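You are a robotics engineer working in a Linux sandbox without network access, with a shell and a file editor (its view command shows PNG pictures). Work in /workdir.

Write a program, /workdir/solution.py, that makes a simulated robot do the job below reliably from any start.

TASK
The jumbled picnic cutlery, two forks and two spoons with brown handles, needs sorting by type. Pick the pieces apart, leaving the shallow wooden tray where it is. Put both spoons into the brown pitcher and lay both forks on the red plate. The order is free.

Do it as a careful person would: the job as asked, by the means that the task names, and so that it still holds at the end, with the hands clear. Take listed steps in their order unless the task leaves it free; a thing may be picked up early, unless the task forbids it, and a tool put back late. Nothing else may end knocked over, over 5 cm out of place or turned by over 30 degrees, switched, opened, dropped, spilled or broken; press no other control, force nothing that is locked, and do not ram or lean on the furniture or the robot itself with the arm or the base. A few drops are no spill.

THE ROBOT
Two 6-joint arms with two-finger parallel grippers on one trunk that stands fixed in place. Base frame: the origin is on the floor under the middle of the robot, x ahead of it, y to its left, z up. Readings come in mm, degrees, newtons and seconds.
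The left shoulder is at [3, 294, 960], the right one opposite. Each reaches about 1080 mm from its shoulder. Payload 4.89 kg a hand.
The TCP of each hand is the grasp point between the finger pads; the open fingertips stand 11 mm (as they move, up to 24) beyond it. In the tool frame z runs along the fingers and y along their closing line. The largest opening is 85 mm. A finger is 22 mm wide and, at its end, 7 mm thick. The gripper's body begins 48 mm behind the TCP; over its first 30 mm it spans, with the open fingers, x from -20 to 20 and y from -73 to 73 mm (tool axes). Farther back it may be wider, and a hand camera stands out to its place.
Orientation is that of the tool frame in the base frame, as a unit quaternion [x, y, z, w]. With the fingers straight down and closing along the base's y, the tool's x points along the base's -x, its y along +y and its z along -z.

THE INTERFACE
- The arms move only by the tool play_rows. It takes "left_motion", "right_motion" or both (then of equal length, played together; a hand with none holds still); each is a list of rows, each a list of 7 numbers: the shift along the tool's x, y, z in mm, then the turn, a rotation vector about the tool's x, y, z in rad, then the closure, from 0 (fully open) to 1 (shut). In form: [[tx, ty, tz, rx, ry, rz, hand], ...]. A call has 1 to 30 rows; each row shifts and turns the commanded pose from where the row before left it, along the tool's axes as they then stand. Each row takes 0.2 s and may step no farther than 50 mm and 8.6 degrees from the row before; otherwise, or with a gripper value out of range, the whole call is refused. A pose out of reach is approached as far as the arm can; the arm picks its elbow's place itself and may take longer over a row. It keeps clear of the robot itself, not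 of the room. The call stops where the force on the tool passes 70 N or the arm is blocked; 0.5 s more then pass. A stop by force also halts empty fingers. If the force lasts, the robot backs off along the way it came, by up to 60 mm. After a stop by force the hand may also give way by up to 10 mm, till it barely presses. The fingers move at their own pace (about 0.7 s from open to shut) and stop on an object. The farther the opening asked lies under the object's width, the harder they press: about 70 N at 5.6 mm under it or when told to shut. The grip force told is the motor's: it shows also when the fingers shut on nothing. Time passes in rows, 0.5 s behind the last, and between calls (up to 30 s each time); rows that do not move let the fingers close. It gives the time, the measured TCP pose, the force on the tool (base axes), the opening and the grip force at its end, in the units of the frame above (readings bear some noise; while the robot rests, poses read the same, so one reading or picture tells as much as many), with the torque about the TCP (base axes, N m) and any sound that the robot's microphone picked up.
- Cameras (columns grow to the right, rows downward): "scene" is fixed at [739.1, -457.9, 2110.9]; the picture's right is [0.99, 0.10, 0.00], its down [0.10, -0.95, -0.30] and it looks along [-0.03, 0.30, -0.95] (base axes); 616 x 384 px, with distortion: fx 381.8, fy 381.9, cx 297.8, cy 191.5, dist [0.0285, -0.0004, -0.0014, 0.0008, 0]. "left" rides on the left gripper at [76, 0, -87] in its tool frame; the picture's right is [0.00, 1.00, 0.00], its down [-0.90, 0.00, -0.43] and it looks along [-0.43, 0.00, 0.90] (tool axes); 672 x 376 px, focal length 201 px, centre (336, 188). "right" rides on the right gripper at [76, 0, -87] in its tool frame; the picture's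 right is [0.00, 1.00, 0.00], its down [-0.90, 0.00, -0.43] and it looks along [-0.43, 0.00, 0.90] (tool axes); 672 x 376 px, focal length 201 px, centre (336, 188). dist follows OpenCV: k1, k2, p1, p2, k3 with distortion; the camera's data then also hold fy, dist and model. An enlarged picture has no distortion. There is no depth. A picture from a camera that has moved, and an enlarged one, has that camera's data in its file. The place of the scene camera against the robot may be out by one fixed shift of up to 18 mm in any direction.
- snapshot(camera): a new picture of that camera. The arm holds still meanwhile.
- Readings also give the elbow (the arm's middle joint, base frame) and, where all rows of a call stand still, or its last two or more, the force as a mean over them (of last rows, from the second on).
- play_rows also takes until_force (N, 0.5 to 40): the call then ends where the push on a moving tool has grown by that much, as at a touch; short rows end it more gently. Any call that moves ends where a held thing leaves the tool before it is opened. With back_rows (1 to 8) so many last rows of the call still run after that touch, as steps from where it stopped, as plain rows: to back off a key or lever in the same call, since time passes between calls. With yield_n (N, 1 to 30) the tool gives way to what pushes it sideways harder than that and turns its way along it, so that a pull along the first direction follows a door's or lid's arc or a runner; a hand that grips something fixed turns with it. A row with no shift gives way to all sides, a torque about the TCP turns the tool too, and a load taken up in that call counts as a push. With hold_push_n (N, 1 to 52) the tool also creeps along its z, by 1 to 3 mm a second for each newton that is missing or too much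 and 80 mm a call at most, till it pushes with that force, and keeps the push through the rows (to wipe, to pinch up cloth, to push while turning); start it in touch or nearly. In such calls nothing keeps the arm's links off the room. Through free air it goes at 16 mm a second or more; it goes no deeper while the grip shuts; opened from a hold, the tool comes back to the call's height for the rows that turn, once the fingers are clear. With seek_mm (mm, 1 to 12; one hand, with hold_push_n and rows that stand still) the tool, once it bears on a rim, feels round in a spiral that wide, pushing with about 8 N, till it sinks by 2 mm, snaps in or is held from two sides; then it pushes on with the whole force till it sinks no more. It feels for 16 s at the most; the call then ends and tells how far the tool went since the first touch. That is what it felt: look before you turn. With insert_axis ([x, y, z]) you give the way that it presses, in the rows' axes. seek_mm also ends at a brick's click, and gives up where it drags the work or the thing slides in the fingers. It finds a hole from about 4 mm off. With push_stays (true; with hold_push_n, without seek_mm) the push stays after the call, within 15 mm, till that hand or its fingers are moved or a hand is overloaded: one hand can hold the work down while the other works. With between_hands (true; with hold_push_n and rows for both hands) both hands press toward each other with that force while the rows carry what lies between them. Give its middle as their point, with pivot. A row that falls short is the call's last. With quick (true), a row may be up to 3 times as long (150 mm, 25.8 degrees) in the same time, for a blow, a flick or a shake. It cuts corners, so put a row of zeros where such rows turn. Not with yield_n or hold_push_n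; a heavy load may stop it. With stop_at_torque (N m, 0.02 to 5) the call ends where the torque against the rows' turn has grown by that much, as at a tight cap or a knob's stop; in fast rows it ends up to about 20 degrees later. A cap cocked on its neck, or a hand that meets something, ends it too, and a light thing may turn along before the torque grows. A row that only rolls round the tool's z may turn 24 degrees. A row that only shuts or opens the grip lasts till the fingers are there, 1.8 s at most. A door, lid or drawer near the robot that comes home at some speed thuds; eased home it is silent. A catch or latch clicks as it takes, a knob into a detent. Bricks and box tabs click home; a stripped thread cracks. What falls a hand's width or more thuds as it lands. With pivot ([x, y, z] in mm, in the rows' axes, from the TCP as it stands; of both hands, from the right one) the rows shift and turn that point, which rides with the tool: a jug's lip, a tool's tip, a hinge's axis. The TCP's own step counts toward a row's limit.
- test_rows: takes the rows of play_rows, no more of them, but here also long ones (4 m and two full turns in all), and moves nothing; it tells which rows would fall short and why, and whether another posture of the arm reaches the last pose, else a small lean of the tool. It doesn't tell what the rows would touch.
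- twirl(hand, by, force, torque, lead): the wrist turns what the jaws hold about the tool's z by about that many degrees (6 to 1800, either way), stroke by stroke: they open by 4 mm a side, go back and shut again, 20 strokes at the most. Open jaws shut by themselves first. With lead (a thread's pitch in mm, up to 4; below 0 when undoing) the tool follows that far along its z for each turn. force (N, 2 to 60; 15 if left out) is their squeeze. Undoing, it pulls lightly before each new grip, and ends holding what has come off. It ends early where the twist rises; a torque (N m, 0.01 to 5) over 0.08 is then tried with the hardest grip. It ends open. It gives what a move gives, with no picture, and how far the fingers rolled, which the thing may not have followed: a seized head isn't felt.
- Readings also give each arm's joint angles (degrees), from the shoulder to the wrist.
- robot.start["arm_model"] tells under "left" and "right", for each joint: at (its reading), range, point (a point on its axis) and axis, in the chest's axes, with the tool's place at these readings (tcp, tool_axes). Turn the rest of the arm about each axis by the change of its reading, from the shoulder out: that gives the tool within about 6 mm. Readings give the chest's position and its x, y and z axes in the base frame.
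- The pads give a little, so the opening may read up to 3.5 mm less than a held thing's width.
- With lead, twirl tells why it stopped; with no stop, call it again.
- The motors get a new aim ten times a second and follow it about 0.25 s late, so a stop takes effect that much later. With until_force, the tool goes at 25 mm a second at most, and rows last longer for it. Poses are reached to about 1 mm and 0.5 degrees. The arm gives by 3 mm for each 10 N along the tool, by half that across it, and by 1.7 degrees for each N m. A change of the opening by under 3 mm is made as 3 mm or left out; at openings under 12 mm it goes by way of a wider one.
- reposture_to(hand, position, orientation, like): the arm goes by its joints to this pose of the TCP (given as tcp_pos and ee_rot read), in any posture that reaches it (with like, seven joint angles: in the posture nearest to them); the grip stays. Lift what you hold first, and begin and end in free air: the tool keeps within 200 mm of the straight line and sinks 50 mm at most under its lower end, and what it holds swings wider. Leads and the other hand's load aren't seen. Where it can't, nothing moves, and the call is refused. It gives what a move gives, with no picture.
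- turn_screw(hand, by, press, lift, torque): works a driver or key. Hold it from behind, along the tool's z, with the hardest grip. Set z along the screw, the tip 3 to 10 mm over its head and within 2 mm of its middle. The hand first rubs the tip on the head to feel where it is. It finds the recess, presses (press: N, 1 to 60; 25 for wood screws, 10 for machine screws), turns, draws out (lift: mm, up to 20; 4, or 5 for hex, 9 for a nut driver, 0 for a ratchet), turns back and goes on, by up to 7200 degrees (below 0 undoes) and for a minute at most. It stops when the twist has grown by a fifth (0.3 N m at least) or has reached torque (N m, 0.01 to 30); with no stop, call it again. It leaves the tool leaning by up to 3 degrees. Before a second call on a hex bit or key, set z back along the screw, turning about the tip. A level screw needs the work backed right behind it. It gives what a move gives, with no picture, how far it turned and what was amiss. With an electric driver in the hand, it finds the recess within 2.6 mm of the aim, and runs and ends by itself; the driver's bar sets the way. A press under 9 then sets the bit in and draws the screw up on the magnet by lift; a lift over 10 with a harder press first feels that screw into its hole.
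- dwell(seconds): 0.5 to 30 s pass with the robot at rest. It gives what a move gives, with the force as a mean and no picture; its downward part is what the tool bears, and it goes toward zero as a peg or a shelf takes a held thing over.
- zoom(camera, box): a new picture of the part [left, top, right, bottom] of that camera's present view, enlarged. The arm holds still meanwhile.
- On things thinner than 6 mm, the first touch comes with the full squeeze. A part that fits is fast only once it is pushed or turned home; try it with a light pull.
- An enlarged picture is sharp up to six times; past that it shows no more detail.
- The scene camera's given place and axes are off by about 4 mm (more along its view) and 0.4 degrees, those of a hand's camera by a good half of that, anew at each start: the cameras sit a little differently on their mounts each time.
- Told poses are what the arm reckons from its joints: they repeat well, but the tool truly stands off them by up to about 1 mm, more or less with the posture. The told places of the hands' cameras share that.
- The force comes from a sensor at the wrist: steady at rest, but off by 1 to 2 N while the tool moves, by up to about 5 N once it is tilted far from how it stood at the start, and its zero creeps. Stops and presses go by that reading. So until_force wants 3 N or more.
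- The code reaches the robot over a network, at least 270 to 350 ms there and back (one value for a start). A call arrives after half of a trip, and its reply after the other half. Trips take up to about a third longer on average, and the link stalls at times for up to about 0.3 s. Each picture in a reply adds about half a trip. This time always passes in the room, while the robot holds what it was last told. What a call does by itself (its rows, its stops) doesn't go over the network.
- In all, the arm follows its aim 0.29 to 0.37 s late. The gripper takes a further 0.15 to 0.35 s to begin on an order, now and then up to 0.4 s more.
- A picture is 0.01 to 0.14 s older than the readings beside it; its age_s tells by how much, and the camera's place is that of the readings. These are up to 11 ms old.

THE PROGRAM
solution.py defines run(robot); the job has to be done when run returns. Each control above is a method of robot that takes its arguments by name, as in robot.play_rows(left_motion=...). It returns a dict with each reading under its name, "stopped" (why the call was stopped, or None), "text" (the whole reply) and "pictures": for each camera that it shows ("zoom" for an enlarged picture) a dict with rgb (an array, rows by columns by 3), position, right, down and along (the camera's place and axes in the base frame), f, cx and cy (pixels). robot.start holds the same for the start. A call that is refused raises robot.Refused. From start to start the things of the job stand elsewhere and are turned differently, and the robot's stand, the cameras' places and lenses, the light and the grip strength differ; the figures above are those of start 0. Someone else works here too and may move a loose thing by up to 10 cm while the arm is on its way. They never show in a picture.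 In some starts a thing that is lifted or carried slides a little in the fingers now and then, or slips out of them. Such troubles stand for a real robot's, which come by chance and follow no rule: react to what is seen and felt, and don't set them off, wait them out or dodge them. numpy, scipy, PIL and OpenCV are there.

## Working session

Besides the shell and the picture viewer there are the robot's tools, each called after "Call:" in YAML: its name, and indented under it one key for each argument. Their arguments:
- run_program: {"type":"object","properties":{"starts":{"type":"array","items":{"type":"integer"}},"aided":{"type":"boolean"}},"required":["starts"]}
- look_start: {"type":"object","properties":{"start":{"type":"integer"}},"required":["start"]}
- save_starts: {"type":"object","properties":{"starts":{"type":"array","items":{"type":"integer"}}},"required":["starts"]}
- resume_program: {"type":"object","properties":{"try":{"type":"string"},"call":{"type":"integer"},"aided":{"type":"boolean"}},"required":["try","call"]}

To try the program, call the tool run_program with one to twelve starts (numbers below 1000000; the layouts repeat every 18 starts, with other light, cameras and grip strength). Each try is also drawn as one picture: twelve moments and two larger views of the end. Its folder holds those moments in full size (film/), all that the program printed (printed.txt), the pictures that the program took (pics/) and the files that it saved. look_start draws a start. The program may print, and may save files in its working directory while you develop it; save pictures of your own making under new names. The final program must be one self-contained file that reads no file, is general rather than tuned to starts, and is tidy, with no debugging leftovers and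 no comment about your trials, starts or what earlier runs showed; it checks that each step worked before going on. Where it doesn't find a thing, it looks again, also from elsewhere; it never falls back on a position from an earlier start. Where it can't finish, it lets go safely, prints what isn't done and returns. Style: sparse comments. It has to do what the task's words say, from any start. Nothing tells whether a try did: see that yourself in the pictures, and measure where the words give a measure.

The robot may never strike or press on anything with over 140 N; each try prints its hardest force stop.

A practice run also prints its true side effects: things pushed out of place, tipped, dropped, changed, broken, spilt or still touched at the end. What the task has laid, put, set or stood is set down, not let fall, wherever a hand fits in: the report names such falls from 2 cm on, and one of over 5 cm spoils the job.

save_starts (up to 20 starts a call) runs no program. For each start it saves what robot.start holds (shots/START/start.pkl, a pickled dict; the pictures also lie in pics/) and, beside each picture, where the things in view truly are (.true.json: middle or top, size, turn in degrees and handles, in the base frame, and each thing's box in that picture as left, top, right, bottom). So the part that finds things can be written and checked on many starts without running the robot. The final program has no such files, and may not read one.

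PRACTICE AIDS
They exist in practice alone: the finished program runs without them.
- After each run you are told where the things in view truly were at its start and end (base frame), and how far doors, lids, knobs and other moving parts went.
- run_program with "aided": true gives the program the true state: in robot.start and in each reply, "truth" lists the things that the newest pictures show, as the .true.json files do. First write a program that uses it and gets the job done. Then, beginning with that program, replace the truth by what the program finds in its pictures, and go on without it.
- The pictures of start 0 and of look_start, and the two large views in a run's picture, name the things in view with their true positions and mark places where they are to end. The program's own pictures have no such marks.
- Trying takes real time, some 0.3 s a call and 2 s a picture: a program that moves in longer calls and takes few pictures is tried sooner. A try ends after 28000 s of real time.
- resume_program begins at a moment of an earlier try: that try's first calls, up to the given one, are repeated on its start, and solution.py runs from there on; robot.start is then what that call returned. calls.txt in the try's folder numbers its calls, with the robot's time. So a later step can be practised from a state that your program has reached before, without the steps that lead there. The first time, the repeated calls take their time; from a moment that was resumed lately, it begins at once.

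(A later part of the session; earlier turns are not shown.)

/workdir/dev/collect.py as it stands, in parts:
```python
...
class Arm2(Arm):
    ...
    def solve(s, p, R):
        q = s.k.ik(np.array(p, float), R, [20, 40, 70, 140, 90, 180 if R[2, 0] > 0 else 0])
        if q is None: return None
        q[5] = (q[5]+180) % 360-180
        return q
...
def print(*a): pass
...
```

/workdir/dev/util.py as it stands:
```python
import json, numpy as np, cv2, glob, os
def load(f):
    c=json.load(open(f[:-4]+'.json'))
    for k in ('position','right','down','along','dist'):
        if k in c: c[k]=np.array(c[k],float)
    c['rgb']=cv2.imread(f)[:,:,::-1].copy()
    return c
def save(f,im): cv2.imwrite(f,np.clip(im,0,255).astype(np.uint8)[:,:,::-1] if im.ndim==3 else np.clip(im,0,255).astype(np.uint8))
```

View /workdir/pics/a.png

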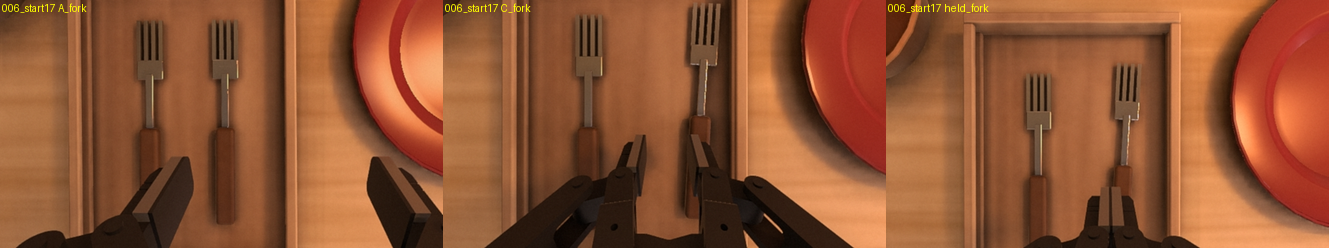

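Call:
run_program:
  starts: [1,2,3,6,7,9,11,14,15,16]
  aided: true

```text
start 1: the program ran to its end; ended at 200 s after 111 calls; force stops 0; side effects: none; picture: runs/007_start1/film.png
truly, at the start (base frame, mm): spoon middle [825.0, 108.0, 925.0], turned 23.0 degrees; brown pitcher middle [1011.0, 272.0, 992.0], turned -41.0 degrees; spoon middle [824.0, 39.0, 925.0], turned 24.0 degrees; fork middle [825.0, 109.0, 915.0], turned -1.0 degrees; enamel plate middle [879.0, -201.0, 910.0], turned -179.0 degrees; fork middle [823.0, 39.0, 915.0], turned -1.0 degrees
truly, at the end (base frame, mm): spoon middle [984.0, 293.0, 976.0], turned -6.0 degrees; brown pitcher middle [1010.0, 271.0, 992.0], turned -41.0 degrees; spoon middle [974.0, 270.0, 984.0], turned -16.0 degrees; fork middle [885.0, -181.0, 921.0], turned -20.0 degrees; enamel plate middle [879.0, -201.0, 910.0], turned -179.0 degrees; fork middle [873.0, -219.0, 920.0], turned -20.0 degrees; back left burner knob middle [646.0, -470.0, 912.0], turned to 0.0 degrees (shut 0.0, open 160.0); front left burner knob middle [648.0, -390.0, 912.0], turned to 0.0 degrees (shut 0.0, open 160.0)
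truly, parts that move: back left burner knob turns from 0 (shut) to 160 (open) degrees: 0 at the start, 0 to 0 on the way, 0 at the end; front left burner knob turns from 0 (shut) to 160 (open) degrees: 0 at the start, 0 to 0 on the way, 0 at the end; pan cabinet drawer slides from 0 (shut) to 395 (open) mm: 0 at the start, 0 to 0 on the way, 0 at the end; linen cabinet top drawer slides from 0 (shut) to 395 (open) mm: 47.7 at the start, 47.7 to 47.7 on the way, 47.7 at the end

start 2: the program ran to its end; ended at 207 s after 113 calls; force stops 0; side effects: none; picture: runs/007_start2/film.png
truly, at the start (base frame, mm): spoon middle [746.0, 14.0, 915.0], turned 27.0 degrees; brown pitcher middle [922.0, 188.0, 982.0], turned -38.0 degrees; spoon middle [749.0, -55.0, 915.0], turned 27.0 degrees; fork middle [746.0, 15.0, 904.0], turned 2.0 degrees; enamel plate middle [894.0, -268.0, 900.0], turned -176.0 degrees; fork middle [748.0, -55.0, 904.0], turned 2.0 degrees
truly, at the end (base frame, mm): spoon middle [893.0, 207.0, 966.0], turned -1.0 degrees; brown pitcher middle [921.0, 187.0, 982.0], turned -37.0 degrees; spoon middle [888.0, 185.0, 974.0], turned -7.0 degrees; fork middle [900.0, -249.0, 910.0], turned -20.0 degrees; enamel plate middle [894.0, -268.0, 900.0], turned -176.0 degrees; fork middle [888.0, -285.0, 910.0], turned -20.0 degrees; front left burner knob middle [599.0, -494.0, 902.0], turned to 0.0 degrees (shut 0.0, open 160.0); back left burner knob middle [602.0, -574.0, 902.0], turned to 0.0 degrees (shut 0.0, open 160.0)
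truly, parts that move: front left burner knob turns from 0 (shut) to 160 (open) degrees: 0 at the start, 0 to 0 on the way, 0 at the end; back left burner knob turns from 0 (shut) to 160 (open) degrees: 0 at the start, 0 to 0 on the way, 0 at the end; pan cabinet drawer slides from 0 (shut) to 395 (open) mm: 0 at the start, 0 to 0 on the way, 0 at the end; linen cabinet top drawer slides from 0 (shut) to 395 (open) mm: 0 at the start, 0 to 0 on the way, 0 at the end

start 3: the program ran to its end; ended at 201 s after 112 calls; force stops 0; side effects: none; picture: runs/007_start3/film.png
truly, at the start (base frame, mm): spoon middle [750.0, 64.0, 918.0], turned 28.0 degrees; brown pitcher middle [923.0, 241.0, 985.0], turned -37.0 degrees; spoon middle [754.0, -5.0, 918.0], turned 28.0 degrees; fork middle [750.0, 65.0, 907.0], turned 3.0 degrees; enamel plate middle [850.0, -267.0, 903.0], turned 90.0 degrees; fork middle [754.0, -5.0, 907.0], turned 3.0 degrees
truly, at the end (base frame, mm): spoon middle [895.0, 258.0, 969.0], turned 16.0 degrees; brown pitcher middle [923.0, 241.0, 985.0], turned -37.0 degrees; spoon middle [895.0, 235.0, 978.0], turned 9.0 degrees; fork middle [857.0, -247.0, 913.0], turned -20.0 degrees; enamel plate middle [850.0, -267.0, 903.0], turned 90.0 degrees; fork middle [842.0, -287.0, 913.0], turned -20.0 degrees; front left burner knob middle [611.0, -447.0, 905.0], turned to 0.0 degrees (shut 0.0, open 160.0); back left burner knob middle [615.0, -526.0, 905.0], turned to 0.0 degrees (shut 0.0, open 160.0)
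truly, parts that move: front left burner knob turns from 0 (shut) to 160 (open) degrees: 0 at the start, 0 to 0 on the way, 0 at the end; back left burner knob turns from 0 (shut) to 160 (open) degrees: 0 at the start, 0 to 0 on the way, 0 at the end; pan cabinet drawer slides from 0 (shut) to 395 (open) mm: 0 at the start, 0 to 0 on the way, 0 at the end; linen cabinet top drawer slides from 0 (shut) to 395 (open) mm: 0 at the start, 0 to 0 on the way, 0 at the end

start 6: the program ran to its end; ended at 211 s after 113 calls; force stops 0; side effects: none; picture: runs/007_start6/film.png
truly, at the start (base frame, mm): spoon middle [758.0, -38.0, 920.0], turned 23.0 degrees; brown pitcher middle [943.0, 125.0, 987.0], turned -41.0 degrees; spoon middle [758.0, -108.0, 920.0], turned 24.0 degrees; fork middle [758.0, -38.0, 909.0], turned -1.0 degrees; enamel plate middle [729.0, -361.0, 905.0], turned 155.0 degrees; fork middle [757.0, -108.0, 909.0], turned -1.0 degrees
truly, at the end (base frame, mm): spoon middle [922.0, 162.0, 978.0], turned -26.0 degrees; brown pitcher middle [943.0, 125.0, 987.0], turned -41.0 degrees; spoon middle [916.0, 143.0, 973.0], turned -25.0 degrees; fork middle [735.0, -343.0, 915.0], turned -20.0 degrees; enamel plate middle [729.0, -361.0, 905.0], turned 155.0 degrees; fork middle [723.0, -379.0, 915.0], turned -20.0 degrees; front left burner knob middle [584.0, -538.0, 907.0], turned to 0.0 degrees (shut 0.0, open 160.0); back left burner knob middle [583.0, -618.0, 907.0], turned to 0.0 degrees (shut 0.0, open 160.0)
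truly, parts that move: front left burner knob turns from 0 (shut) to 160 (open) degrees: 0 at the start, 0 to 0 on the way, 0 at the end; back left burner knob turns from 0 (shut) to 160 (open) degrees: 0 at the start, 0 to 0 on the way, 0 at the end; pan cabinet drawer slides from 0 (shut) to 395 (open) mm: 0 at the start, 0 to 0 on the way, 0 at the end; linen cabinet top drawer slides from 0 (shut) to 395 (open) mm: 0 at the start, 0 to 0 on the way, 0 at the end

start 7: the program ran to its end; ended at 27 s after 17 calls; force stops 0; side effects: none; picture: runs/007_start7/film.png
truly, at the start (base frame, mm): spoon middle [824.0, 50.0, 917.0], turned 27.0 degrees; brown pitcher middle [998.0, 226.0, 984.0], turned -37.0 degrees; spoon middle [827.0, -19.0, 917.0], turned 28.0 degrees; fork middle [823.0, 51.0, 906.0], turned 3.0 degrees; enamel plate middle [798.0, -265.0, 902.0], turned 83.0 degrees; fork middle [827.0, -19.0, 906.0], turned 3.0 degrees
truly, at the end (base frame, mm): spoon middle [814.0, 32.0, 910.0], turned 21.0 degrees; brown pitcher middle [998.0, 226.0, 984.0], turned -37.0 degrees; spoon middle [828.0, -21.0, 917.0], turned 22.0 degrees; fork middle [823.0, 51.0, 906.0], turned 0.0 degrees; enamel plate middle [798.0, -265.0, 902.0], turned 83.0 degrees; fork middle [827.0, -19.0, 906.0], turned 4.0 degrees; fruit tray middle [825.0, 16.0, 906.0], turned 3.0 degrees; pan cabinet drawer middle [792.0, -153.0, 755.0], slid to 45.8 (shut 0.0, open 395.0); folded napkin middle [776.0, 224.0, 721.0]; linen cabinet top drawer middle [738.0, 340.0, 755.0], slid to 75.3 (shut 0.0, open 395.0); pastry brush middle [1153.0, -148.0, 896.0], turned 93.0 degrees
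truly, parts that move: pan cabinet drawer slides from 0 (shut) to 395 (open) mm: 45.8 at the start, 45.8 to 45.8 on the way, 45.8 at the end; linen cabinet top drawer slides from 0 (shut) to 395 (open) mm: 75.3 at the start, 75.3 to 75.3 on the way, 75.3 at the end

start 9: the program ran to its end; ended at 179 s after 99 calls; force stops 0; side effects: none; picture: runs/007_start9/film.png
truly, at the start (base frame, mm): spoon middle [740.0, 42.0, 907.0], turned 30.0 degrees; brown pitcher middle [906.0, 225.0, 974.0], turned -35.0 degrees; spoon middle [747.0, -27.0, 907.0], turned 30.0 degrees; fork middle [740.0, 43.0, 896.0], turned 5.0 degrees; enamel plate middle [760.0, -279.0, 892.0], turned -11.0 degrees; fork middle [746.0, -27.0, 896.0], turned 5.0 degrees
truly, at the end (base frame, mm): spoon middle [876.0, 244.0, 958.0], turned -1.0 degrees; brown pitcher middle [905.0, 223.0, 974.0], turned -34.0 degrees; spoon middle [868.0, 218.0, 966.0], turned -14.0 degrees; fork middle [748.0, -50.0, 896.0], turned -2.0 degrees; enamel plate middle [760.0, -279.0, 892.0], turned -11.0 degrees; fork middle [755.0, -295.0, 902.0], turned -20.0 degrees; fruit tray middle [743.0, 8.0, 896.0], turned 5.0 degrees; pastry brush middle [1078.0, -142.0, 886.0], turned 95.0 degrees
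truly, parts that move: front left burner knob turns from 0 (shut) to 160 (open) degrees: 0 at the start, 0 to 0 on the way, 0 at the end; back left burner knob turns from 0 (shut) to 160 (open) degrees: 0 at the start, 0 to 0 on the way, 0 at the end; pan cabinet drawer slides from 0 (shut) to 395 (open) mm: 0 at the start, 0 to 0 on the way, 0 at the end; linen cabinet top drawer slides from 0 (shut) to 395 (open) mm: 0 at the start, 0 to 0 on the way, 0 at the end

start 11: the program ran to its end; ended at 25 s after 17 calls; force stops 0; side effects: none; picture: runs/007_start11/film.png
truly, at the start (base frame, mm): spoon middle [748.0, 128.0, 917.0], turned 31.0 degrees; brown pitcher middle [911.0, 315.0, 984.0], turned -34.0 degrees; spoon middle [756.0, 60.0, 917.0], turned 31.0 degrees; fork middle [748.0, 129.0, 907.0], turned 6.0 degrees; enamel plate middle [831.0, -177.0, 902.0], turned -155.0 degrees; fork middle [755.0, 60.0, 907.0], turned 6.0 degrees
truly, at the end (base frame, mm): spoon middle [747.0, 113.0, 911.0], turned 28.0 degrees; brown pitcher middle [911.0, 315.0, 984.0], turned -34.0 degrees; spoon middle [757.0, 56.0, 917.0], turned 24.0 degrees; fork middle [748.0, 129.0, 907.0], turned 4.0 degrees; enamel plate middle [831.0, -177.0, 902.0], turned -155.0 degrees; fork middle [755.0, 60.0, 907.0], turned 7.0 degrees; fruit tray middle [752.0, 95.0, 906.0], turned 6.0 degrees; pan cabinet drawer middle [775.0, -71.0, 756.0], slid to 0.0 (shut 0.0, open 395.0); linen cabinet top drawer middle [719.0, 421.0, 755.0], slid to 0.0 (shut 0.0, open 395.0); pastry brush middle [1089.0, -49.0, 897.0], turned 96.0 degrees; back left burner knob middle [646.0, -468.0, 904.0], turned to 0.0 degrees (shut 0.0, open 160.0); front left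 burner knob middle [637.0, -389.0, 904.0], turned to 0.0 degrees (shut 0.0, open 160.0)
truly, parts that move: back left burner knob turns from 0 (shut) to 160 (open) degrees: 0 at the start, 0 to 0 on the way, 0 at the end; front left burner knob turns from 0 (shut) to 160 (open) degrees: 0 at the start, 0 to 0 on the way, 0 at the end; linen cabinet top drawer slides from 0 (shut) to 395 (open) mm: 0 at the start, 0 to 0 on the way, 0 at the end; pan cabinet drawer slides from 0 (shut) to 395 (open) mm: 0 at the start, 0 to 0 on the way, 0 at the end

start 14: the program ran to its end; ended at 199 s after 112 calls; force stops 0; side effects: none; picture: runs/007_start14/film.png
truly, at the start (base frame, mm): spoon middle [733.0, 114.0, 909.0], turned 30.0 degrees; brown pitcher middle [897.0, 299.0, 976.0], turned -34.0 degrees; spoon middle [740.0, 45.0, 909.0], turned 31.0 degrees; fork middle [732.0, 115.0, 898.0], turned 6.0 degrees; enamel plate middle [859.0, -199.0, 894.0], turned 24.0 degrees; fork middle [739.0, 45.0, 898.0], turned 6.0 degrees
truly, at the end (base frame, mm): spoon middle [837.0, 333.0, 978.0], turned -4.0 degrees; brown pitcher middle [896.0, 299.0, 976.0], turned -33.0 degrees; spoon middle [843.0, 299.0, 974.0], turned -25.0 degrees; fork middle [866.0, -181.0, 904.0], turned -20.0 degrees; enamel plate middle [859.0, -199.0, 894.0], turned 24.0 degrees; fork middle [852.0, -219.0, 904.0], turned -20.0 degrees; back left burner knob middle [625.0, -482.0, 896.0], turned to 0.0 degrees (shut 0.0, open 160.0); front left burner knob middle [617.0, -402.0, 896.0], turned to 0.0 degrees (shut 0.0, open 160.0)
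truly, parts that move: back left burner knob turns from 0 (shut) to 160 (open) degrees: 0 at the start, 0 to 0 on the way, 0 at the end; front left burner knob turns from 0 (shut) to 160 (open) degrees: 0 at the start, 0 to 0 on the way, 0 at the end; pan cabinet drawer slides from 0 (shut) to 395 (open) mm: 0 at the start, 0 to 0 on the way, 0 at the end; linen cabinet top drawer slides from 0 (shut) to 395 (open) mm: 0 at the start, 0 to 0 on the way, 0 at the end

start 15: the program ran to its end; ended at 151 s after 78 calls; force stops 0; side effects: none; picture: runs/007_start15/film.png
truly, at the start (base frame, mm): spoon middle [811.0, 75.0, 908.0], turned 19.0 degrees; brown pitcher middle [1007.0, 225.0, 975.0], turned -45.0 degrees; spoon middle [805.0, 6.0, 908.0], turned 20.0 degrees; fork middle [811.0, 76.0, 897.0], turned -5.0 degrees; enamel plate middle [739.0, -235.0, 892.0], turned -161.0 degrees; fork middle [804.0, 6.0, 897.0], turned -5.0 degrees
truly, at the end (base frame, mm): spoon middle [983.0, 252.0, 962.0], turned -15.0 degrees; brown pitcher middle [1004.0, 225.0, 975.0], turned -45.0 degrees; spoon middle [975.0, 233.0, 964.0], turned -16.0 degrees; fork middle [811.0, 75.0, 897.0], turned -5.0 degrees; enamel plate middle [739.0, -235.0, 892.0], turned -161.0 degrees; fork middle [834.0, -33.0, 897.0], turned -4.0 degrees; fruit tray middle [808.0, 40.0, 896.0], turned -5.0 degrees; pan cabinet drawer middle [767.0, -124.0, 746.0], slid to 30.5 (shut 0.0, open 395.0); pastry brush middle [1110.0, -167.0, 887.0], turned 85.0 degrees; linen cabinet top drawer middle [792.0, 371.0, 746.0], slid to 48.2 (shut 0.0, open 395.0)
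truly, parts that move: back left burner knob turns from 0 (shut) to 160 (open) degrees: 0 at the start, 0 to 0 on the way, 0 at the end; front left burner knob turns from 0 (shut) to 160 (open) degrees: 0 at the start, 0 to 0 on the way, 0 at the end; pan cabinet drawer slides from 0 (shut) to 395 (open) mm: 30.5 at the start, 30.5 to 30.5 on the way, 30.5 at the end; linen cabinet top drawer slides from 0 (shut) to 395 (open) mm: 48.2 at the start, 48.2 to 48.2 on the way, 48.2 at the end

start 16: the program ran to its end; ended at 202 s after 112 calls; force stops 0; side effects: none; picture: runs/007_start16/film.png
truly, at the start (base frame, mm): spoon middle [741.0, 100.0, 911.0], turned 30.0 degrees; brown pitcher middle [907.0, 283.0, 978.0], turned -35.0 degrees; spoon middle [747.0, 31.0, 911.0], turned 30.0 degrees; fork middle [740.0, 101.0, 900.0], turned 5.0 degrees; enamel plate middle [820.0, -211.0, 896.0], turned 70.0 degrees; fork middle [747.0, 32.0, 900.0], turned 5.0 degrees
truly, at the end (base frame, mm): spoon middle [846.0, 314.0, 980.0], turned 4.0 degrees; brown pitcher middle [907.0, 282.0, 978.0], turned -34.0 degrees; spoon middle [878.0, 299.0, 961.0], turned 5.0 degrees; fork middle [828.0, -191.0, 906.0], turned -20.0 degrees; enamel plate middle [820.0, -211.0, 896.0], turned 70.0 degrees; fork middle [813.0, -230.0, 906.0], turned -20.0 degrees; back left burner knob middle [627.0, -495.0, 898.0], turned to 0.0 degrees (shut 0.0, open 160.0); front left burner knob middle [620.0, -415.0, 898.0], turned to 0.0 degrees (shut 0.0, open 160.0)
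truly, parts that move: back left burner knob turns from 0 (shut) to 160 (open) degrees: 0 at the start, 0 to 0 on the way, 0 at the end; front left burner knob turns from 0 (shut) to 160 (open) degrees: 0 at the start, 0 to 0 on the way, 0 at the end; linen cabinet top drawer slides from 0 (shut) to 395 (open) mm: 0 at the start, 0 to 0 on the way, 0 at the end
```

```bash
cd /workdir; python3 - <<'EOF'
import pickle
for s in (7,11,9,15):
  print(s)
  for e in pickle.load(open(f'runs/007_start{s}/log.pkl','rb'))[-4:-1]:
    k=e['tag'].split('_')[-1]
    print('  ',e['tag'],e['p'],e['width'],[(t['centre'],t['yaw']) for t in e['truth'] if t['name']==k])
EOF
for s in 1 2 3 6 9 14 15 16; do echo $s; grep -E "^tip" runs/007_start$s/out.txt | cut -c1-110; grep held runs/007_start$s/out.txt | awk '{printf "%s ", $0}' | sed -e 's/held[0-9]*_[a-z]* //g; s/  */ /g; s/spoon/s/g; s/fork/f/g; s/w 1[78].[0-9]//g'; echo; done
```

```text
7
   A_spoon [ 734.4   59.1 1037.2] 85.3 [([824.0, 50.0, 917.0], 27.0), ([827.0, -19.0, 917.0], 28.0)]
   C_spoon [756.   15.2 962.3] 29.1 [([824.0, 50.0, 917.0], 27.0), ([827.0, -19.0, 917.0], 28.0)]
   held_spoon [ 755.9   15.6 1007.5] 0.0 [([814.0, 32.0, 910.0], 21.0), ([828.0, -21.0, 917.0], 22.0)]
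11
   A_spoon [ 658.1  132.  1037.3] 85.2 [([748.0, 128.0, 917.0], 31.0), ([756.0, 60.0, 917.0], 31.0)]
   C_spoon [682.2  88.3 962.2] 29.6 [([748.0, 128.0, 917.0], 31.0), ([756.0, 60.0, 917.0], 31.0)]
   held_spoon [ 682.1   88.3 1006.8] 0.0 [([747.0, 113.0, 911.0], 28.0), ([757.0, 56.0, 917.0], 24.0)]
9
   A_fork [ 716.2   -9.1 1016.9] 85.1 [([740.0, 43.0, 896.0], 5.0), ([755.0, -295.0, 902.0], -20.0)]
   C_fork [712.   40.  942.5] 30.1 [([748.0, -50.0, 896.0], -2.0), ([755.0, -295.0, 902.0], -20.0)]
   held_fork [712.2  41.2 987.1] 0.0 [([748.0, -50.0, 896.0], -2.0), ([755.0, -295.0, 902.0], -20.0)]
15
   A_fork [ 772.   -42.5 1018.6] 85.2 [([811.0, 76.0, 897.0], -5.0), ([804.0, 6.0, 897.0], -5.0)]
   C_fork [776.    9.3 942.7] 30.1 [([811.0, 76.0, 897.0], -5.0), ([833.0, -33.0, 897.0], -4.0)]
   held_fork [777.2   8.3 989. ] 0.0 [([811.0, 75.0, 897.0], -5.0), ([834.0, -33.0, 897.0], -4.0)]
1
tip [  -0.   15. -177.] tcp [-30.  16.  -6.] [0.1, -0.2, 0.2] [-0.05, -0.02, -0.05]
tip [   4.  -32. -177.] tcp [-25. -31.  -6.] [0.2, 0.2, 0.9] [-0.1, 0.05, -0.04]
 s [40.3 0. 68.3] 4  s [40.7 -1.2 68.4] 95  s [40.5 -1.3 66.9] 94  s [41.3 0.1 67.9] 3  s [41.5 -1.3 67.8] 94  s [41.7 -1.9 67.3] 94  f [16.7 -0.9 32.5] 0  f [17. -0.3 32. ] 0  f [16. -0.8 32.2] 0  f [16. -1. 32.] 0  f [-9.5 39.6 86.3] 3  
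2
tip [   2.   16. -177.] tcp [-29.  19.  -6.] [1.2, 1.1, 1.8] [-0.17, 0.12, -0.17]
tip [   1.  -32. -177.] tcp [-28. -30.  -6.] [0.8, 2.5, 1.5] [-0.32, 0.06, -0.18]
 s [39.3 0.1 68.7] 4  s [36.7 0.7 70.9] 98  s [37.3 -0.2 70.3] 98  s [38.2 0.4 69.5] 6  s [39.5 0.8 74.5] 98  s [39.4 0.3 74.6] 98  f [17.8 0.2 31.8] 0  f [17.1 0.1 32.4] 0  f [15.9 0.5 30.9] 0  f [15.7 0.2 31.4] 0  f [-9.3 38. 87.1] 3  
3
tip [   1.   14. -178.] tcp [-29.  18.  -6.] [-0.6, -0.2, 1.3] [-0.05, -0.06, -0.1]
tip [   3.  -33. -177.] tcp [-27. -30.  -7.] [-0.8, 0.2, 1.0] [-0.13, -0.04, -0.14]
 s [40. -0.1 68.9] 4  s [39.2 -0.4 69.8] 94  s [38.9 0.1 69. ] 95  s [39.2 -0.5 68.8] 4  s [39.1 -0.4 68.4] 95  s [39.4 -0.4 68.9] 94  f [15.8 0. 31. ] 0  f [15.1 -0.1 32.3] 0  f [16.4 0.2 31.2] 0  f [15.7 0. 31.3] 0  f [-9.6 41.2 85.8] 2  
6
tip [   4.   14. -174.] tcp [-27.  20.  -3.] [-0.9, 1.2, 0.2] [-0.02, -0.11, 0.0]
tip [  -2.  -34. -179.] tcp [-31. -28.  -8.] [-1.0, 0.2, 1.6] [0.07, 0.06, 0.09]
 s [39.1 -0. 68.6] 4  s [42. -0.8 72.5] 95  s [42. 0.4 71.9] 95  s [36.9 -0.2 70.3] 6  s [37.3 -0.1 70.4] 97  s [37.4 0.3 70.1] 97  f [16.7 -0.1 31.2] 0  f [16.4 0.1 31. ] 1  f [15.8 -0.3 30.6] 0  f [16.4 -0.4 30.7] 0  f [-10.2 41.4 85.6] 3  
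9
tip [   2.   15. -177.] tcp [-29.  19.  -6.] [-0.2, -0.5, 0.3] [0.03, -0.02, 0.06]
tip [   0.  -35. -179.] tcp [-28. -32.  -8.] [-0.3, 1.3, 0.6] [-0.17, 0.01, -0.1]
 s [39.7 -0.8 68.6] 4  s [39.4 -0.9 69.2] 95  s [40.2 -1. 69.6] 95  s [40.4 -0.1 67.7] 4  s [40.2 -0.3 68.3] 95  s [40. -0.2 67.8] 95  f [16.6 0. 31.6] 0  f [14.7 0.4 35.6] 2  
14
tip [  -1.   14. -177.] tcp [-30.  15.  -6.] [-0.6, -0.2, 3.3] [-0.02, 0.15, 0.04]
tip [   4.  -32. -178.] tcp [-25. -33.  -7.] [-0.9, 0.5, 3.0] [-0.11, 0.16, 0.05]
 s [39.4 -0.7 67.4] 4  s [40.7 -1. 68.6] 95  s [39.6 -1.4 68. ] 95  s [40.9 0.9 67.8] 4  s [40.4 -1.3 68.2] 95  s [41.5 0. 69.8] 95  f [16.7 0.1 31.4] 0  f [17.3 0.3 31.2] 0  f [16.8 0.9 32.3] 0  f [16.1 0.5 32.3] 0  f [-11.3 41.1 87. ] 2  
15
tip [  -1.   15. -177.] tcp [-29.  17.  -6.] [-0.8, -2.4, -0.1] [0.17, -0.25, 0.17]
tip [   3.  -33. -178.] tcp [-27. -32.  -7.] [-1.2, -1.8, -0.4] [0.13, -0.29, 0.19]
 s [39.6 0.6 68.1] 4  s [41.9 -1.3 67.8] 94  s [41.3 -1.3 67.4] 94  s [39.9 -0.1 68.2] 4  s [41.1 -0.5 69.6] 95  s [41.3 -1.7 69.5] 94  
16
tip [   1.   16. -177.] tcp [-29.  17.  -6.] [-0.2, -1.6, 0.7] [0.18, 0.0, 0.14]
tip [   2.  -33. -179.] tcp [-26. -32.  -8.] [-0.6, -1.2, 0.4] [0.05, -0.06, 0.12]
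 s [40. -0.2 68.6] 4  s [40.7 -0.6 68.8] 94  s [40. 0.1 69. ] 94  s [40.4 -0.2 68.5] 4  s [39.6 -0.4 68.8] 94  s [39.3 -0.2 68.6] 95  f [16.1 0.4 31.1] 0  f [15.3 0.3 31.2] 0  f [17. -0.5 31.6] 0  f [16.3 -0.6 32. ] 0  f [-9.2 40.9 87.3] 2  
```

```bash
cd /workdir; cat > dev/p1_vision.py <<'EOF'
"""Sorts cutlery: two spoons go into the pitcher, two forks onto the plate.

Lengths are in mm and angles in degrees. Things are found by fitting their outlines to picture edges.
"""
from dataclasses import dataclass, replace
from itertools import product

import cv2
import numpy as np
from scipy import fft
from scipy.spatial.transform import Rotation

UP = np.array([0.0, 0.0, 1.0])

HALF_LENGTH = 95.0
HANDLE_FRONT = -6.0
HANDLE_HALF_WIDTH = 8.5
HANDLE_HALF_HEIGHT = 5.5
HEAD_START = 40.0
HEAD_HALF_WIDTH = {"spoon": 18.5, "fork": 12.0}
TRAY_HALF = np.array([145.0, 100.0])
TRAY_WALL, TRAY_FLOOR, TRAY_HEIGHT = 10.0, 10.0, 30.0
PLATE_RADIUS, PLATE_HEIGHT = 128.0, 21.0
PITCHER_RADIUS, PITCHER_HEIGHT, PITCHER_FLOOR = 80.0, 185.0, 8.0


def toward(heading):
    return np.array([np.cos(np.radians(heading)), np.sin(np.radians(heading)), 0.0])


def heading_of(vector):
    return float(np.degrees(np.arctan2(vector[1], vector[0])))


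def turn(axis, degrees):
    return Rotation.from_rotvec(np.radians(degrees) * np.asarray(axis, float)).as_matrix()


def angle_between(a, b):
    return float(np.degrees(Rotation.from_matrix(a.T @ b).magnitude()))


def box_corners(xs, ys, zs):
    return np.array(list(product(xs, ys, zs)), float)


# ---------------------------------------------------------------- outlines


def straight(a, b, spacing, part=0, half_height=0.0):
    """Outline rows (x, y, z, normal x, normal y, half height, part); the normal points right of a -> b."""
    a, b = np.array(a, float), np.array(b, float)
    length = np.linalg.norm(b - a)
    count = max(2, round(length / spacing))
    normal = np.array([b[1] - a[1], a[0] - b[0]]) / length
    return [[*(a + (b - a) * (i + 0.5) / count), *normal, half_height, part] for i in range(count)]


def oval(middle, a, b, count, part=0, half_height=0.0, gap=0.0):
    rows = []
    for t in np.linspace(gap - np.pi, np.pi - gap, count, endpoint=gap > 0):
        normal = np.array([b * np.cos(t), a * np.sin(t)])
        point = np.add(middle, [a * np.cos(t), b * np.sin(t), 0])
        rows.append([*point, *normal / np.linalg.norm(normal), half_height, part])
    return rows


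def bar(x0, x1, y, half_width, spacing, part, half_height):
    return (straight([x0, y - half_width, 0], [x1, y - half_width, 0], spacing, part, half_height)
            + straight([x1, y + half_width, 0], [x0, y + half_width, 0], spacing, part, half_height))


def across(x, y0, y1, part, half_height):
    return straight([x, y0, 0], [x, y1, 0], 2.0, part, half_height)


def rectangle(half):
    corners = [[-half[0], -half[1], 0], [half[0], -half[1], 0], [half[0], half[1], 0], [-half[0], half[1], 0]]
    return [row for i in range(4) for row in straight(corners[i - 1], corners[i], 8.0, part=i)]


def make_outlines():
    stem = (bar(-HALF_LENGTH + 3, HANDLE_FRONT - 3, 0, HANDLE_HALF_WIDTH, 3.5, 0, 4.0)
            + across(-HALF_LENGTH, 6, -6, 0, 4.0) + across(HANDLE_FRONT, -6, 6, 0, 4.0)
            + bar(HANDLE_FRONT + 2, HEAD_START - 1, 0, 3.2, 3.0, 1, 1.2))
    bowl = oval([67.5, 0, 0], 27.5, HEAD_HALF_WIDTH["spoon"], 50, 2, 1.0, gap=0.25)
    prongs = (bar(41, 57, 0, 12.0, 3.0, 2, 1.0) + across(HEAD_START, 12, 4, 2, 1.0) + across(HEAD_START, -4, -12, 2, 1.0)
              + [row for y in (-10.2, -3.4, 3.4, 10.2)
                 for row in bar(60, 93, y, 1.8, 7.0, 2, 0.5) + across(HALF_LENGTH, y - 1, y + 1, 2, 0.5)])
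    outlines = {
        "spoon": stem + bowl,
        "fork": stem + prongs,
        "tray": rectangle(TRAY_HALF) + rectangle(TRAY_HALF - TRAY_WALL),
        "plate": oval([0, 0, 0], PLATE_RADIUS, PLATE_RADIUS, 120, half_height=1.5),
        "pitcher": oval([0, 0, 0], PITCHER_RADIUS, PITCHER_RADIUS, 100, half_height=1.0),
    }
    return {kind: np.array(rows) for kind, rows in outlines.items()}


OUTLINES = make_outlines()


@dataclass(eq=False)
class Thing:
    """A piece's frame is at its middle with x toward its head; a vessel's is at the middle of its rim."""
    kind: str
    p: np.ndarray
    R: np.ndarray
    score: float = 0.0

    @property
    def heading(self):
        return heading_of(self.R[:, 0])

    def along(self, distance):
        return self.p + np.multiply.outer(distance, self.R[:, 0])

    def carried(self, p, R):
        """This thing, given in a frame that stands at (p, R)."""
        return replace(self, p=p + R @ self.p, R=R @ self.R)

    def seen_from(self, p, R):
        return replace(self, p=R.T @ (self.p - p), R=R.T @ self.R)


# ---------------------------------------------------------------- pictures


class View:
    def __init__(self, picture):
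        self.position = np.array(picture["position"], float)
        self.axes = np.array([picture["right"], picture["down"], picture["along"]], float)
        self.focal = np.array([picture["f"], picture.get("fy", picture["f"])])
        self.centre = np.array([picture["cx"], picture["cy"]])
        self.distortion = picture.get("dist")
        self.rgb = np.asarray(picture["rgb"], np.float32)
        self.tone = np.log(cv2.GaussianBlur(self.rgb, (0, 0), 0.7) + 14)
        self.clear = np.ones(self.rgb.shape[:2], np.float32)
        self.size = np.array(self.clear.shape[::-1])

    def project(self, points):
        local = (points - self.position) @ self.axes.T
        flat = local[..., :2] / np.maximum(local[..., 2:], 1.0)
        if self.distortion is not None:
            k1, k2, p1, p2, k3 = self.distortion
            x, y = np.moveaxis(np.clip(flat, -2, 2), -1, 0)
            r2 = x * x + y * y
            radial = 1 + r2 * (k1 + r2 * (k2 + r2 * k3))
            flat = np.stack([x * radial + 2 * p1 * x * y + p2 * (r2 + 2 * x * x),
                             y * radial + p1 * (r2 + 2 * y * y) + 2 * p2 * x * y], -1)
        return np.clip(flat * self.focal + self.centre, -9000, 9000)

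    def hide(self, solids):
        for corners in solids:
            cv2.fillConvexPoly(self.clear, cv2.convexHull(self.project(corners).astype(np.int32)), 0)

    def sample(self, points, image=None):
        """Values at a 2-D array of points, and where they can be seen."""
        pixels = (self.project(points) - 0.5).astype(np.float32)
        values = cv2.remap(self.tone if image is None else image, pixels, None, cv2.INTER_LINEAR,
                           borderMode=cv2.BORDER_REPLICATE)
        return values, cv2.remap(self.clear, pixels, None, cv2.INTER_LINEAR) > 0.99

    def pixel_size(self, point):
        return max(float((point - self.position) @ self.axes[2]), 1.0) / self.focal[0]

    def plan_view(self, middle, half, cell):
        """The picture laid out on the level plane through middle: grid points, tones, visibility."""
        xs, ys = (np.arange(-h, h + cell / 2, cell) for h in half)
        grid = middle + np.stack(np.meshgrid(xs, ys, [0.0], indexing="ij"), -1)[:, :, 0]
        blur = 0.4 * cell / self.pixel_size(middle)
        return grid, *self.sample(grid, cv2.GaussianBlur(self.tone, (0, 0), blur) if blur > 0.5 else None)


def edge_field(tone, seen):
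    """Edge direction as a doubled angle in a complex number, whose size saturates at 1."""
    gx, gy = (cv2.Sobel(tone, cv2.CV_32F, dx, dy) / 8 for dx, dy in ((0, 1), (1, 0)))
    field = ((gx + 1j * gy) ** 2).sum(-1) / ((gx * gx + gy * gy).sum(-1) + 0.06 ** 2)
    return (field * cv2.erode(seen.astype(np.uint8), np.ones((3, 3)))).astype(np.complex64)


def scan(views, kind, middle, half, cell, headings=(0.0,), most=6):
    """The best places for a level outline, with its frame within half of middle."""
    outline = OUTLINES[kind]
    margin = np.linalg.norm(outline[:, :2], axis=1).max() + 2 * cell
    field = 0
    for view in views:
        grid, tone, seen = view.plan_view(middle, np.add(half, margin), cell)
        field = field + edge_field(tone, seen) / len(views)
    shape = [fft.next_fast_len(n) for n in field.shape]
    softness = np.add.outer(fft.fftfreq(shape[0]) ** 2, fft.fftfreq(shape[1]) ** 2)
    spectrum = fft.fft2(field, shape) * np.exp(-2 * (np.pi * 0.8) ** 2 * softness).astype(np.float32)
    inner = (slice(int(margin / cell), -int(margin / cell)),) * 2
    grid = grid[inner]
    best, best_heading = np.full(grid.shape[:2], -1.0), np.zeros(grid.shape[:2])
    for heading in headings:
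        spin = np.exp(1j * np.radians(heading))
        spots = (outline[:, 0] + 1j * outline[:, 1]) * spin / cell
        stamp = np.zeros(shape, np.complex64)
        np.add.at(stamp, (np.rint(spots.real).astype(int), np.rint(spots.imag).astype(int)),
                  ((outline[:, 3] + 1j * outline[:, 4]) * spin) ** 2 / len(outline))
        match = fft.ifft2(spectrum * fft.fft2(stamp).conj()).real[:field.shape[0], :field.shape[1]][inner]
        best_heading[match > best] = heading
        best = np.maximum(best, match)
    found = []
    for _ in range(most):
        peak = np.unravel_index(best.argmax(), best.shape)
        if best[peak] < 0.12:
            break
        found.append(Thing(kind, grid[peak], turn(UP, best_heading[peak]), best[peak]))
        best[np.linalg.norm(grid - grid[peak], axis=-1) < 10] = -1
    return found


def silhouette(thing, view):
    """Points, outward normals and tangents of the outline as this view sees it."""
    outline = OUTLINES[thing.kind]
    points = thing.p + outline[:, :3] @ thing.R.T
    normals = outline[:, 3:5] @ thing.R[:, :2].T
    top, sight = thing.R[:, 2], view.position - points
    slant = (normals * sight).sum(1) / np.where(np.abs(sight @ top) < 1, 1, sight @ top)
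    points = points - (np.tanh(6 * slant) * outline[:, 5])[:, None] * top
    return points, normals, np.cross(top, normals)


def edge_profiles(thing, view, reach):
    """Edge strength across the outline at each of its points."""
    points, normals, tangents = silhouette(thing, view)
    step = max(0.6 * view.pixel_size(thing.p), reach / 14, 0.25)
    offsets = step * np.arange(-np.ceil(reach / step) - 1, np.ceil(reach / step) + 1.5)
    line = points[:, None] + offsets[:, None] * normals[:, None]
    (a, seen_a), (b, seen_b), (c, seen_c) = (view.sample(line + k * 2 * step * tangents[:, None]) for k in (-1, 0, 1))
    mean = (a + b + c) / 3
    over = ((mean[:, 2:] - mean[:, :-2]) ** 2).sum(-1)
    beside = (((a - c) / 2)[:, 1:-1] ** 2).sum(-1)
    strength = np.maximum(over - 2 * beside, 0)
    return points, normals, tangents, offsets[1:-1], strength, (seen_a & seen_b & seen_c).all(1)


def support(thing, views):
    """For each part of the outline, the share of its visible points that lie on an edge."""
    parts = OUTLINES[thing.kind][:, 6].astype(int)
    hits, counts = np.zeros(parts.max() + 1), np.zeros(parts.max() + 1)
    for view in views:
        reach = max(0.006 * np.linalg.norm(OUTLINES[thing.kind][:, :2], axis=1).max(), 0.6 * view.pixel_size(thing.p))
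        *_, strength, seen = edge_profiles(thing, view, reach)
        peak = strength.max(1)
        np.add.at(hits, parts, seen * peak / (peak + 0.05 ** 2))
        np.add.at(counts, parts, seen)
    return hits / np.maximum(counts, 0.3 * np.bincount(parts))


def fit(thing, views, give, widths=(4.0, 2.5, 1.5, 1.0, 0.7)):
    """Draws the outline onto the edges; give is the leeway along, then about, the thing's own axes."""
    stiffness = 1 / np.r_[give[:3], np.radians(give[3:])] ** 2
    moved = np.zeros(6)
    for width in np.repeat(widths, 3):
        normal_matrix, pull = np.diag(stiffness), -stiffness * moved
        for view in views:
            sigma = max(width, 0.8 * view.pixel_size(thing.p))
            points, normals, tangents, offsets, strength, seen = edge_profiles(thing, view, 2.5 * sigma)
            peak = strength.max(1, keepdims=True)
            votes = (strength / (peak + 0.05 ** 2)) ** 1.5 * np.exp(-0.5 * (offsets / sigma) ** 2)
            miss = votes @ offsets / (votes.sum(1) + 1e-6)
            weight = seen * votes.max(1) / (sigma + view.pixel_size(thing.p)) ** 2
            sheet = np.cross(points - view.position, tangents)
            gain = sheet / ((sheet * normals).sum(1, keepdims=True) + 1e-6)
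            weight = weight * (np.linalg.norm(gain, axis=1) < 4)
            jacobian = np.hstack([gain @ thing.R, np.cross(points - thing.p, gain) @ thing.R])
            normal_matrix = normal_matrix + jacobian.T @ (weight[:, None] * jacobian)
            pull = pull + jacobian.T @ (weight * miss)
        change = np.linalg.solve(normal_matrix, pull)
        moved += change
        thing = replace(thing, p=thing.p + thing.R @ change[:3], R=thing.R @ Rotation.from_rotvec(change[3:]).as_matrix())
    parts = support(thing, views)
    return replace(thing, score=float((parts.mean() + parts.min()) / 2))


def finger_reach(opening):
    """How far the fingertips stand beyond the TCP."""
    return np.interp(opening, [0, 20, 30, 45, 65, 85], [24, 24, 23.3, 21.5, 17.5, 11])


def hand_solids(opening):
    """Convex solids, in the tool frame, that cover the hand in its own camera's picture."""
    gap, tip = opening / 2, finger_reach(opening)
    solids = [box_corners([-38, 38], [-40, 40], [-90, -62]), box_corners([-22, 22], [-30, 30], [-70, -46])]
    for side in (-1, 1):
        root = box_corners([-15, 15], [side * (gap - 1), side * (gap + 22)], [tip - 50, tip - 34])
        solids.append(np.vstack([box_corners([-12, 12], [side * (gap - 0.5), side * (gap + 9)], [tip + 1]),
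                                 box_corners([-12, 12], [side * (gap - 0.5), side * (gap + 18)], [tip - 38])]))
        solids.append(np.vstack([root, box_corners([-21, 21], [side * 4, side * 78], [-85, -62])]))
    return solids
EOF
cat > dev/vt.py <<'EOF'
import sys, pickle, glob, time, re; sys.path.insert(0,'dev')
from p1_vision import *
from util import save
np.set_printoptions(suppress=True, precision=2, linewidth=200)
RUNS=sorted(glob.glob('runs/00[67]_start*'), key=lambda d:int(d.split('start')[1]))
def logs(pat, runs=RUNS):
    for d in runs:
        for e in pickle.load(open(d+'/log.pkl','rb')):
            if re.fullmatch(pat,e['tag']): e['run']=d.split('_')[-1]; yield e
def view(e):
    v=View(e['cam'])
    if e['p'] is not None: v.hide([e['p']+s@e['R'].T for s in hand_solids(e['width'])])
    return v
def true(e, kind):
    out=[]
    for t in e['truth']:
        if kind not in t['name']: continue
        p=np.array(t['centre']); R=turn(UP,t['yaw'])
        if kind in('spoon','fork'): R=R@turn([0,1,0],t['tilt'])
        if kind=='pitcher': p=p-32*toward(t['yaw']); p[2]=t['foot_top_z'][0]+PITCHER_HEIGHT
        if kind=='plate': p[2]=t['foot_top_z'][0]+PLATE_HEIGHT
        if kind=='tray': p[2]=t['foot_top_z'][0]+TRAY_HEIGHT
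        out.append(Thing(kind,p,R))
    return out
def draw(v, things, sc=1.0, mask=True):
    im=v.rgb.copy()
    if mask: im[...,2]+=70*(1-v.clear)
    im=cv2.resize(np.clip(im,0,255),None,fx=sc,fy=sc,interpolation=cv2.INTER_AREA if sc<1 else cv2.INTER_CUBIC)
    for t in things:
        for u in v.project(silhouette(t,v)[0])*sc: cv2.rectangle(im,tuple(u.astype(int)),tuple(u.astype(int)+(sc>=1)),(0,255,0) if t.kind!='fork' else (0,255,255),-1)
    return im
def mont(f, ims, cols):
    h=max(i.shape[0] for i in ims); w=max(i.shape[1] for i in ims)
    W=np.zeros((h*((len(ims)+cols-1)//cols),w*cols,3))
    for k,i in enumerate(ims): W[k//cols*h:k//cols*h+i.shape[0],k%cols*w:k%cols*w+i.shape[1]]=i
    save(f,W)
def pitch(t): return -np.degrees(np.arcsin(t.R[2,0]))
EOF
cat > dev/t1.py <<'EOF'
exec(open('dev/vt.py').read())
rng=np.random.default_rng(0); ims=[]
for kind in ('spoon','fork'):
    A=list(logs('A_'+kind)); C=list(logs('C_'+kind))
    for a,c in zip(A,C):
        t=min(true(c,kind),key=lambda t:np.linalg.norm(t.p-c['p']-60*toward(10)))
        if min(np.linalg.norm(t.p-u.p) for u in true(a,kind))>3: continue
        vs=[view(a),view(c)]
        s=Thing(kind,t.p+rng.normal(0,2,3),turn(UP,t.heading+rng.normal(0,1)))
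        t0=time.time(); f=fit(s,vs,[10,10,8,.1,6,6]); g=fit(s,vs[1:],[10,10,8,.1,6,6])
        print(a['run'],kind,t.R.T@(f.p-t.p),'yaw %.1f pitch %.1f'%(f.heading-t.heading,pitch(f)),support(f,vs),'| mono',t.R.T@(g.p-t.p),'%.1f'%pitch(g))
        if a['run'] in('start17','start2') and len(ims)<8: ims+=[draw(v,[f]) for v in vs]
mont('pics/a.png',ims[2:6]+ims[-2:],2)
EOF
python3 dev/t1.py
```

```text
start0 spoon [ 0.29 -1.77 -3.16] yaw 0.3 pitch 2.5 [0.93 0.99 0.96] | mono [-3.09 -1.69  1.54] 4.0
start0 spoon [ 0.18 -2.28 -2.91] yaw -0.1 pitch 2.8 [0.97 0.96 0.96] | mono [-2.56 -2.23  0.88] 4.0
start1 spoon [ 3.89  0.45 -3.3 ] yaw 0.7 pitch 2.5 [0.95 0.99 0.98] | mono [-0.14  0.42  2.43] 4.3
start1 spoon [ 4.3  -0.01 -4.34] yaw 0.2 pitch 2.2 [0.95 0.99 0.98] | mono [ 0.08 -0.14  1.76] 4.2
start2 spoon [-0.49  0.36  0.34] yaw -0.2 pitch 2.9 [0.92 0.98 0.97] | mono [-4.97  0.34  6.32] 4.6
start2 spoon [-0.67 -0.4   0.57] yaw 0.3 pitch 3.0 [0.93 0.99 0.97] | mono [-3.87 -0.35  4.88] 4.3
start3 spoon [-0.44  0.89  0.1 ] yaw -0.2 pitch 2.8 [0.94 0.99 0.97] | mono [-5.01  0.81  6.56] 4.8
start3 spoon [-0.5   1.21  0.21] yaw 0.3 pitch 2.8 [0.94 0.98 0.98] | mono [-4.    1.21  5.62] 4.7
start6 spoon [-2.64  0.29  0.24] yaw 0.7 pitch 3.1 [0.92 0.99 0.94] | mono [-7.1   0.32  6.72] 5.1
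start6 spoon [-2.49  0.55 -0.27] yaw 0.5 pitch 2.7 [0.94 0.96 0.95] | mono [-5.85  0.59  4.73] 4.4
start7 spoon [ 1.65  2.09 -0.15] yaw 0.5 pitch 2.4 [0.93 0.99 0.97] | mono [-2.93  1.78  6.49] 4.4
start9 spoon [-1.84  2.09  0.88] yaw 0.1 pitch 2.9 [0.97 0.99 0.98] | mono [-6.78  1.88  7.75] 4.9
start9 spoon [-2.27  1.74  0.86] yaw 0.7 pitch 2.4 [0.98 0.99 0.99] | mono [-6.25  1.62  7.15] 4.5
start11 spoon [0.39 1.65 2.43] yaw 0.2 pitch 2.2 [0.95 0.99 0.96] | mono [-2.79  1.49  6.68] 3.0
start14 spoon [0.11 2.1  3.61] yaw 0.6 pitch 2.2 [0.93 0.99 0.98] | mono [-3.82  1.85  9.17] 4.1
start14 spoon [0.36 2.28 3.57] yaw 0.0 pitch 2.3 [0.93 0.99 0.98] | mono [-3.89  2.06  9.97] 4.4
start15 spoon [-2.96  2.86 -0.97] yaw 0.5 pitch 2.3 [0.97 0.99 0.96] | mono [-5.46  2.77  3.1 ] 3.7
start15 spoon [-3.26  2.47  0.2 ] yaw 0.1 pitch 2.7 [0.97 0.97 0.95] | mono [-5.2   2.39  3.71] 3.9
start16 spoon [ 3.03  1.26 -0.22] yaw 0.3 pitch 2.1 [0.94 0.99 0.97] | mono [-1.2   1.26  4.86] 3.6
start16 spoon [2.96 1.14 0.34] yaw 0.8 pitch 2.3 [0.96 0.97 0.97] | mono [-0.37  1.09  4.71] 3.7
start17 spoon [-0.76  0.98 -2.1 ] yaw -0.1 pitch 1.9 [0.97 0.98 0.94] | mono [-3.28  0.94  1.59] 3.3
start17 spoon [-1.52  1.07  0.03] yaw 0.4 pitch 2.9 [0.97 0.98 0.92] | mono [-3.93  1.03  3.42] 4.0
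start0 fork [-1.98 -1.33 -2.45] yaw -0.6 pitch -0.8 [0.82 0.98 0.94] | mono [-1.78 -1.21 -2.56] -0.7
start0 fork [-2.35 -1.43 -2.9 ] yaw -0.6 pitch -1.3 [0.82 0.99 0.95] | mono [-2.11 -1.23 -3.3 ] -1.5
start1 fork [ 4.19 -0.22 -1.7 ] yaw -1.0 pitch -1.2 [0.86 0.99 0.98] | mono [ 4.2  -0.05 -2.24] -1.7
start1 fork [ 3.82 -1.49 -0.9 ] yaw -0.6 pitch -0.3 [0.93 0.99 0.98] | mono [ 3.75 -0.99 -1.84] -1.1
start2 fork [-0.13 -0.18  3.15] yaw -0.1 pitch -0.3 [0.9  0.99 0.98] | mono [ 0.24 -0.14 -0.42] -1.6
start2 fork [-1.17 -0.1   2.96] yaw -0.2 pitch -0.7 [0.93 0.99 0.98] | mono [-0.69 -0.1  -0.05] -1.7
start3 fork [ 1.43  2.13 -4.15] yaw -0.4 pitch -1.4 [0.82 0.99 0.98] | mono [ 1.4   2.16 -3.59] -1.0
start3 fork [ 1.55  1.92 -3.11] yaw -0.3 pitch -0.9 [0.86 0.98 0.98] | mono [ 1.55  1.88 -3.1 ] -0.6
start6 fork [ 3.57 -0.73 -1.15] yaw -0.3 pitch -1.3 [0.91 0.99 0.96] | mono [ 3.36 -0.48 -2.81] -2.5
start6 fork [ 3.43 -0.86 -0.15] yaw -0.3 pitch -1.2 [0.95 0.99 0.98] | mono [ 3.5  -0.68 -2.88] -2.8
start9 fork [-2.19  0.21 -3.94] yaw 0.0 pitch -1.7 [0.93 0.99 0.99] | mono [-2.3   0.11 -3.59] -1.2
start14 fork [ 2.03  2.22 -3.  ] yaw -0.6 pitch -0.3 [0.94 0.99 0.99] | mono [ 2.01  1.97 -0.77] 1.2
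start14 fork [ 1.92  1.79 -3.42] yaw -0.6 pitch -1.0 [0.91 1.   1.  ] | mono [ 2.03  1.37 -1.29] 0.9
start16 fork [ 2.15 -0.49 -3.88] yaw -0.5 pitch -0.8 [0.89 0.99 0.98] | mono [ 2.24 -0.44 -4.66] -1.4
start16 fork [ 2.75 -0.07 -3.92] yaw -0.3 pitch -1.4 [0.92 0.99 0.99] | mono [ 3.    0.08 -5.15] -1.8
```

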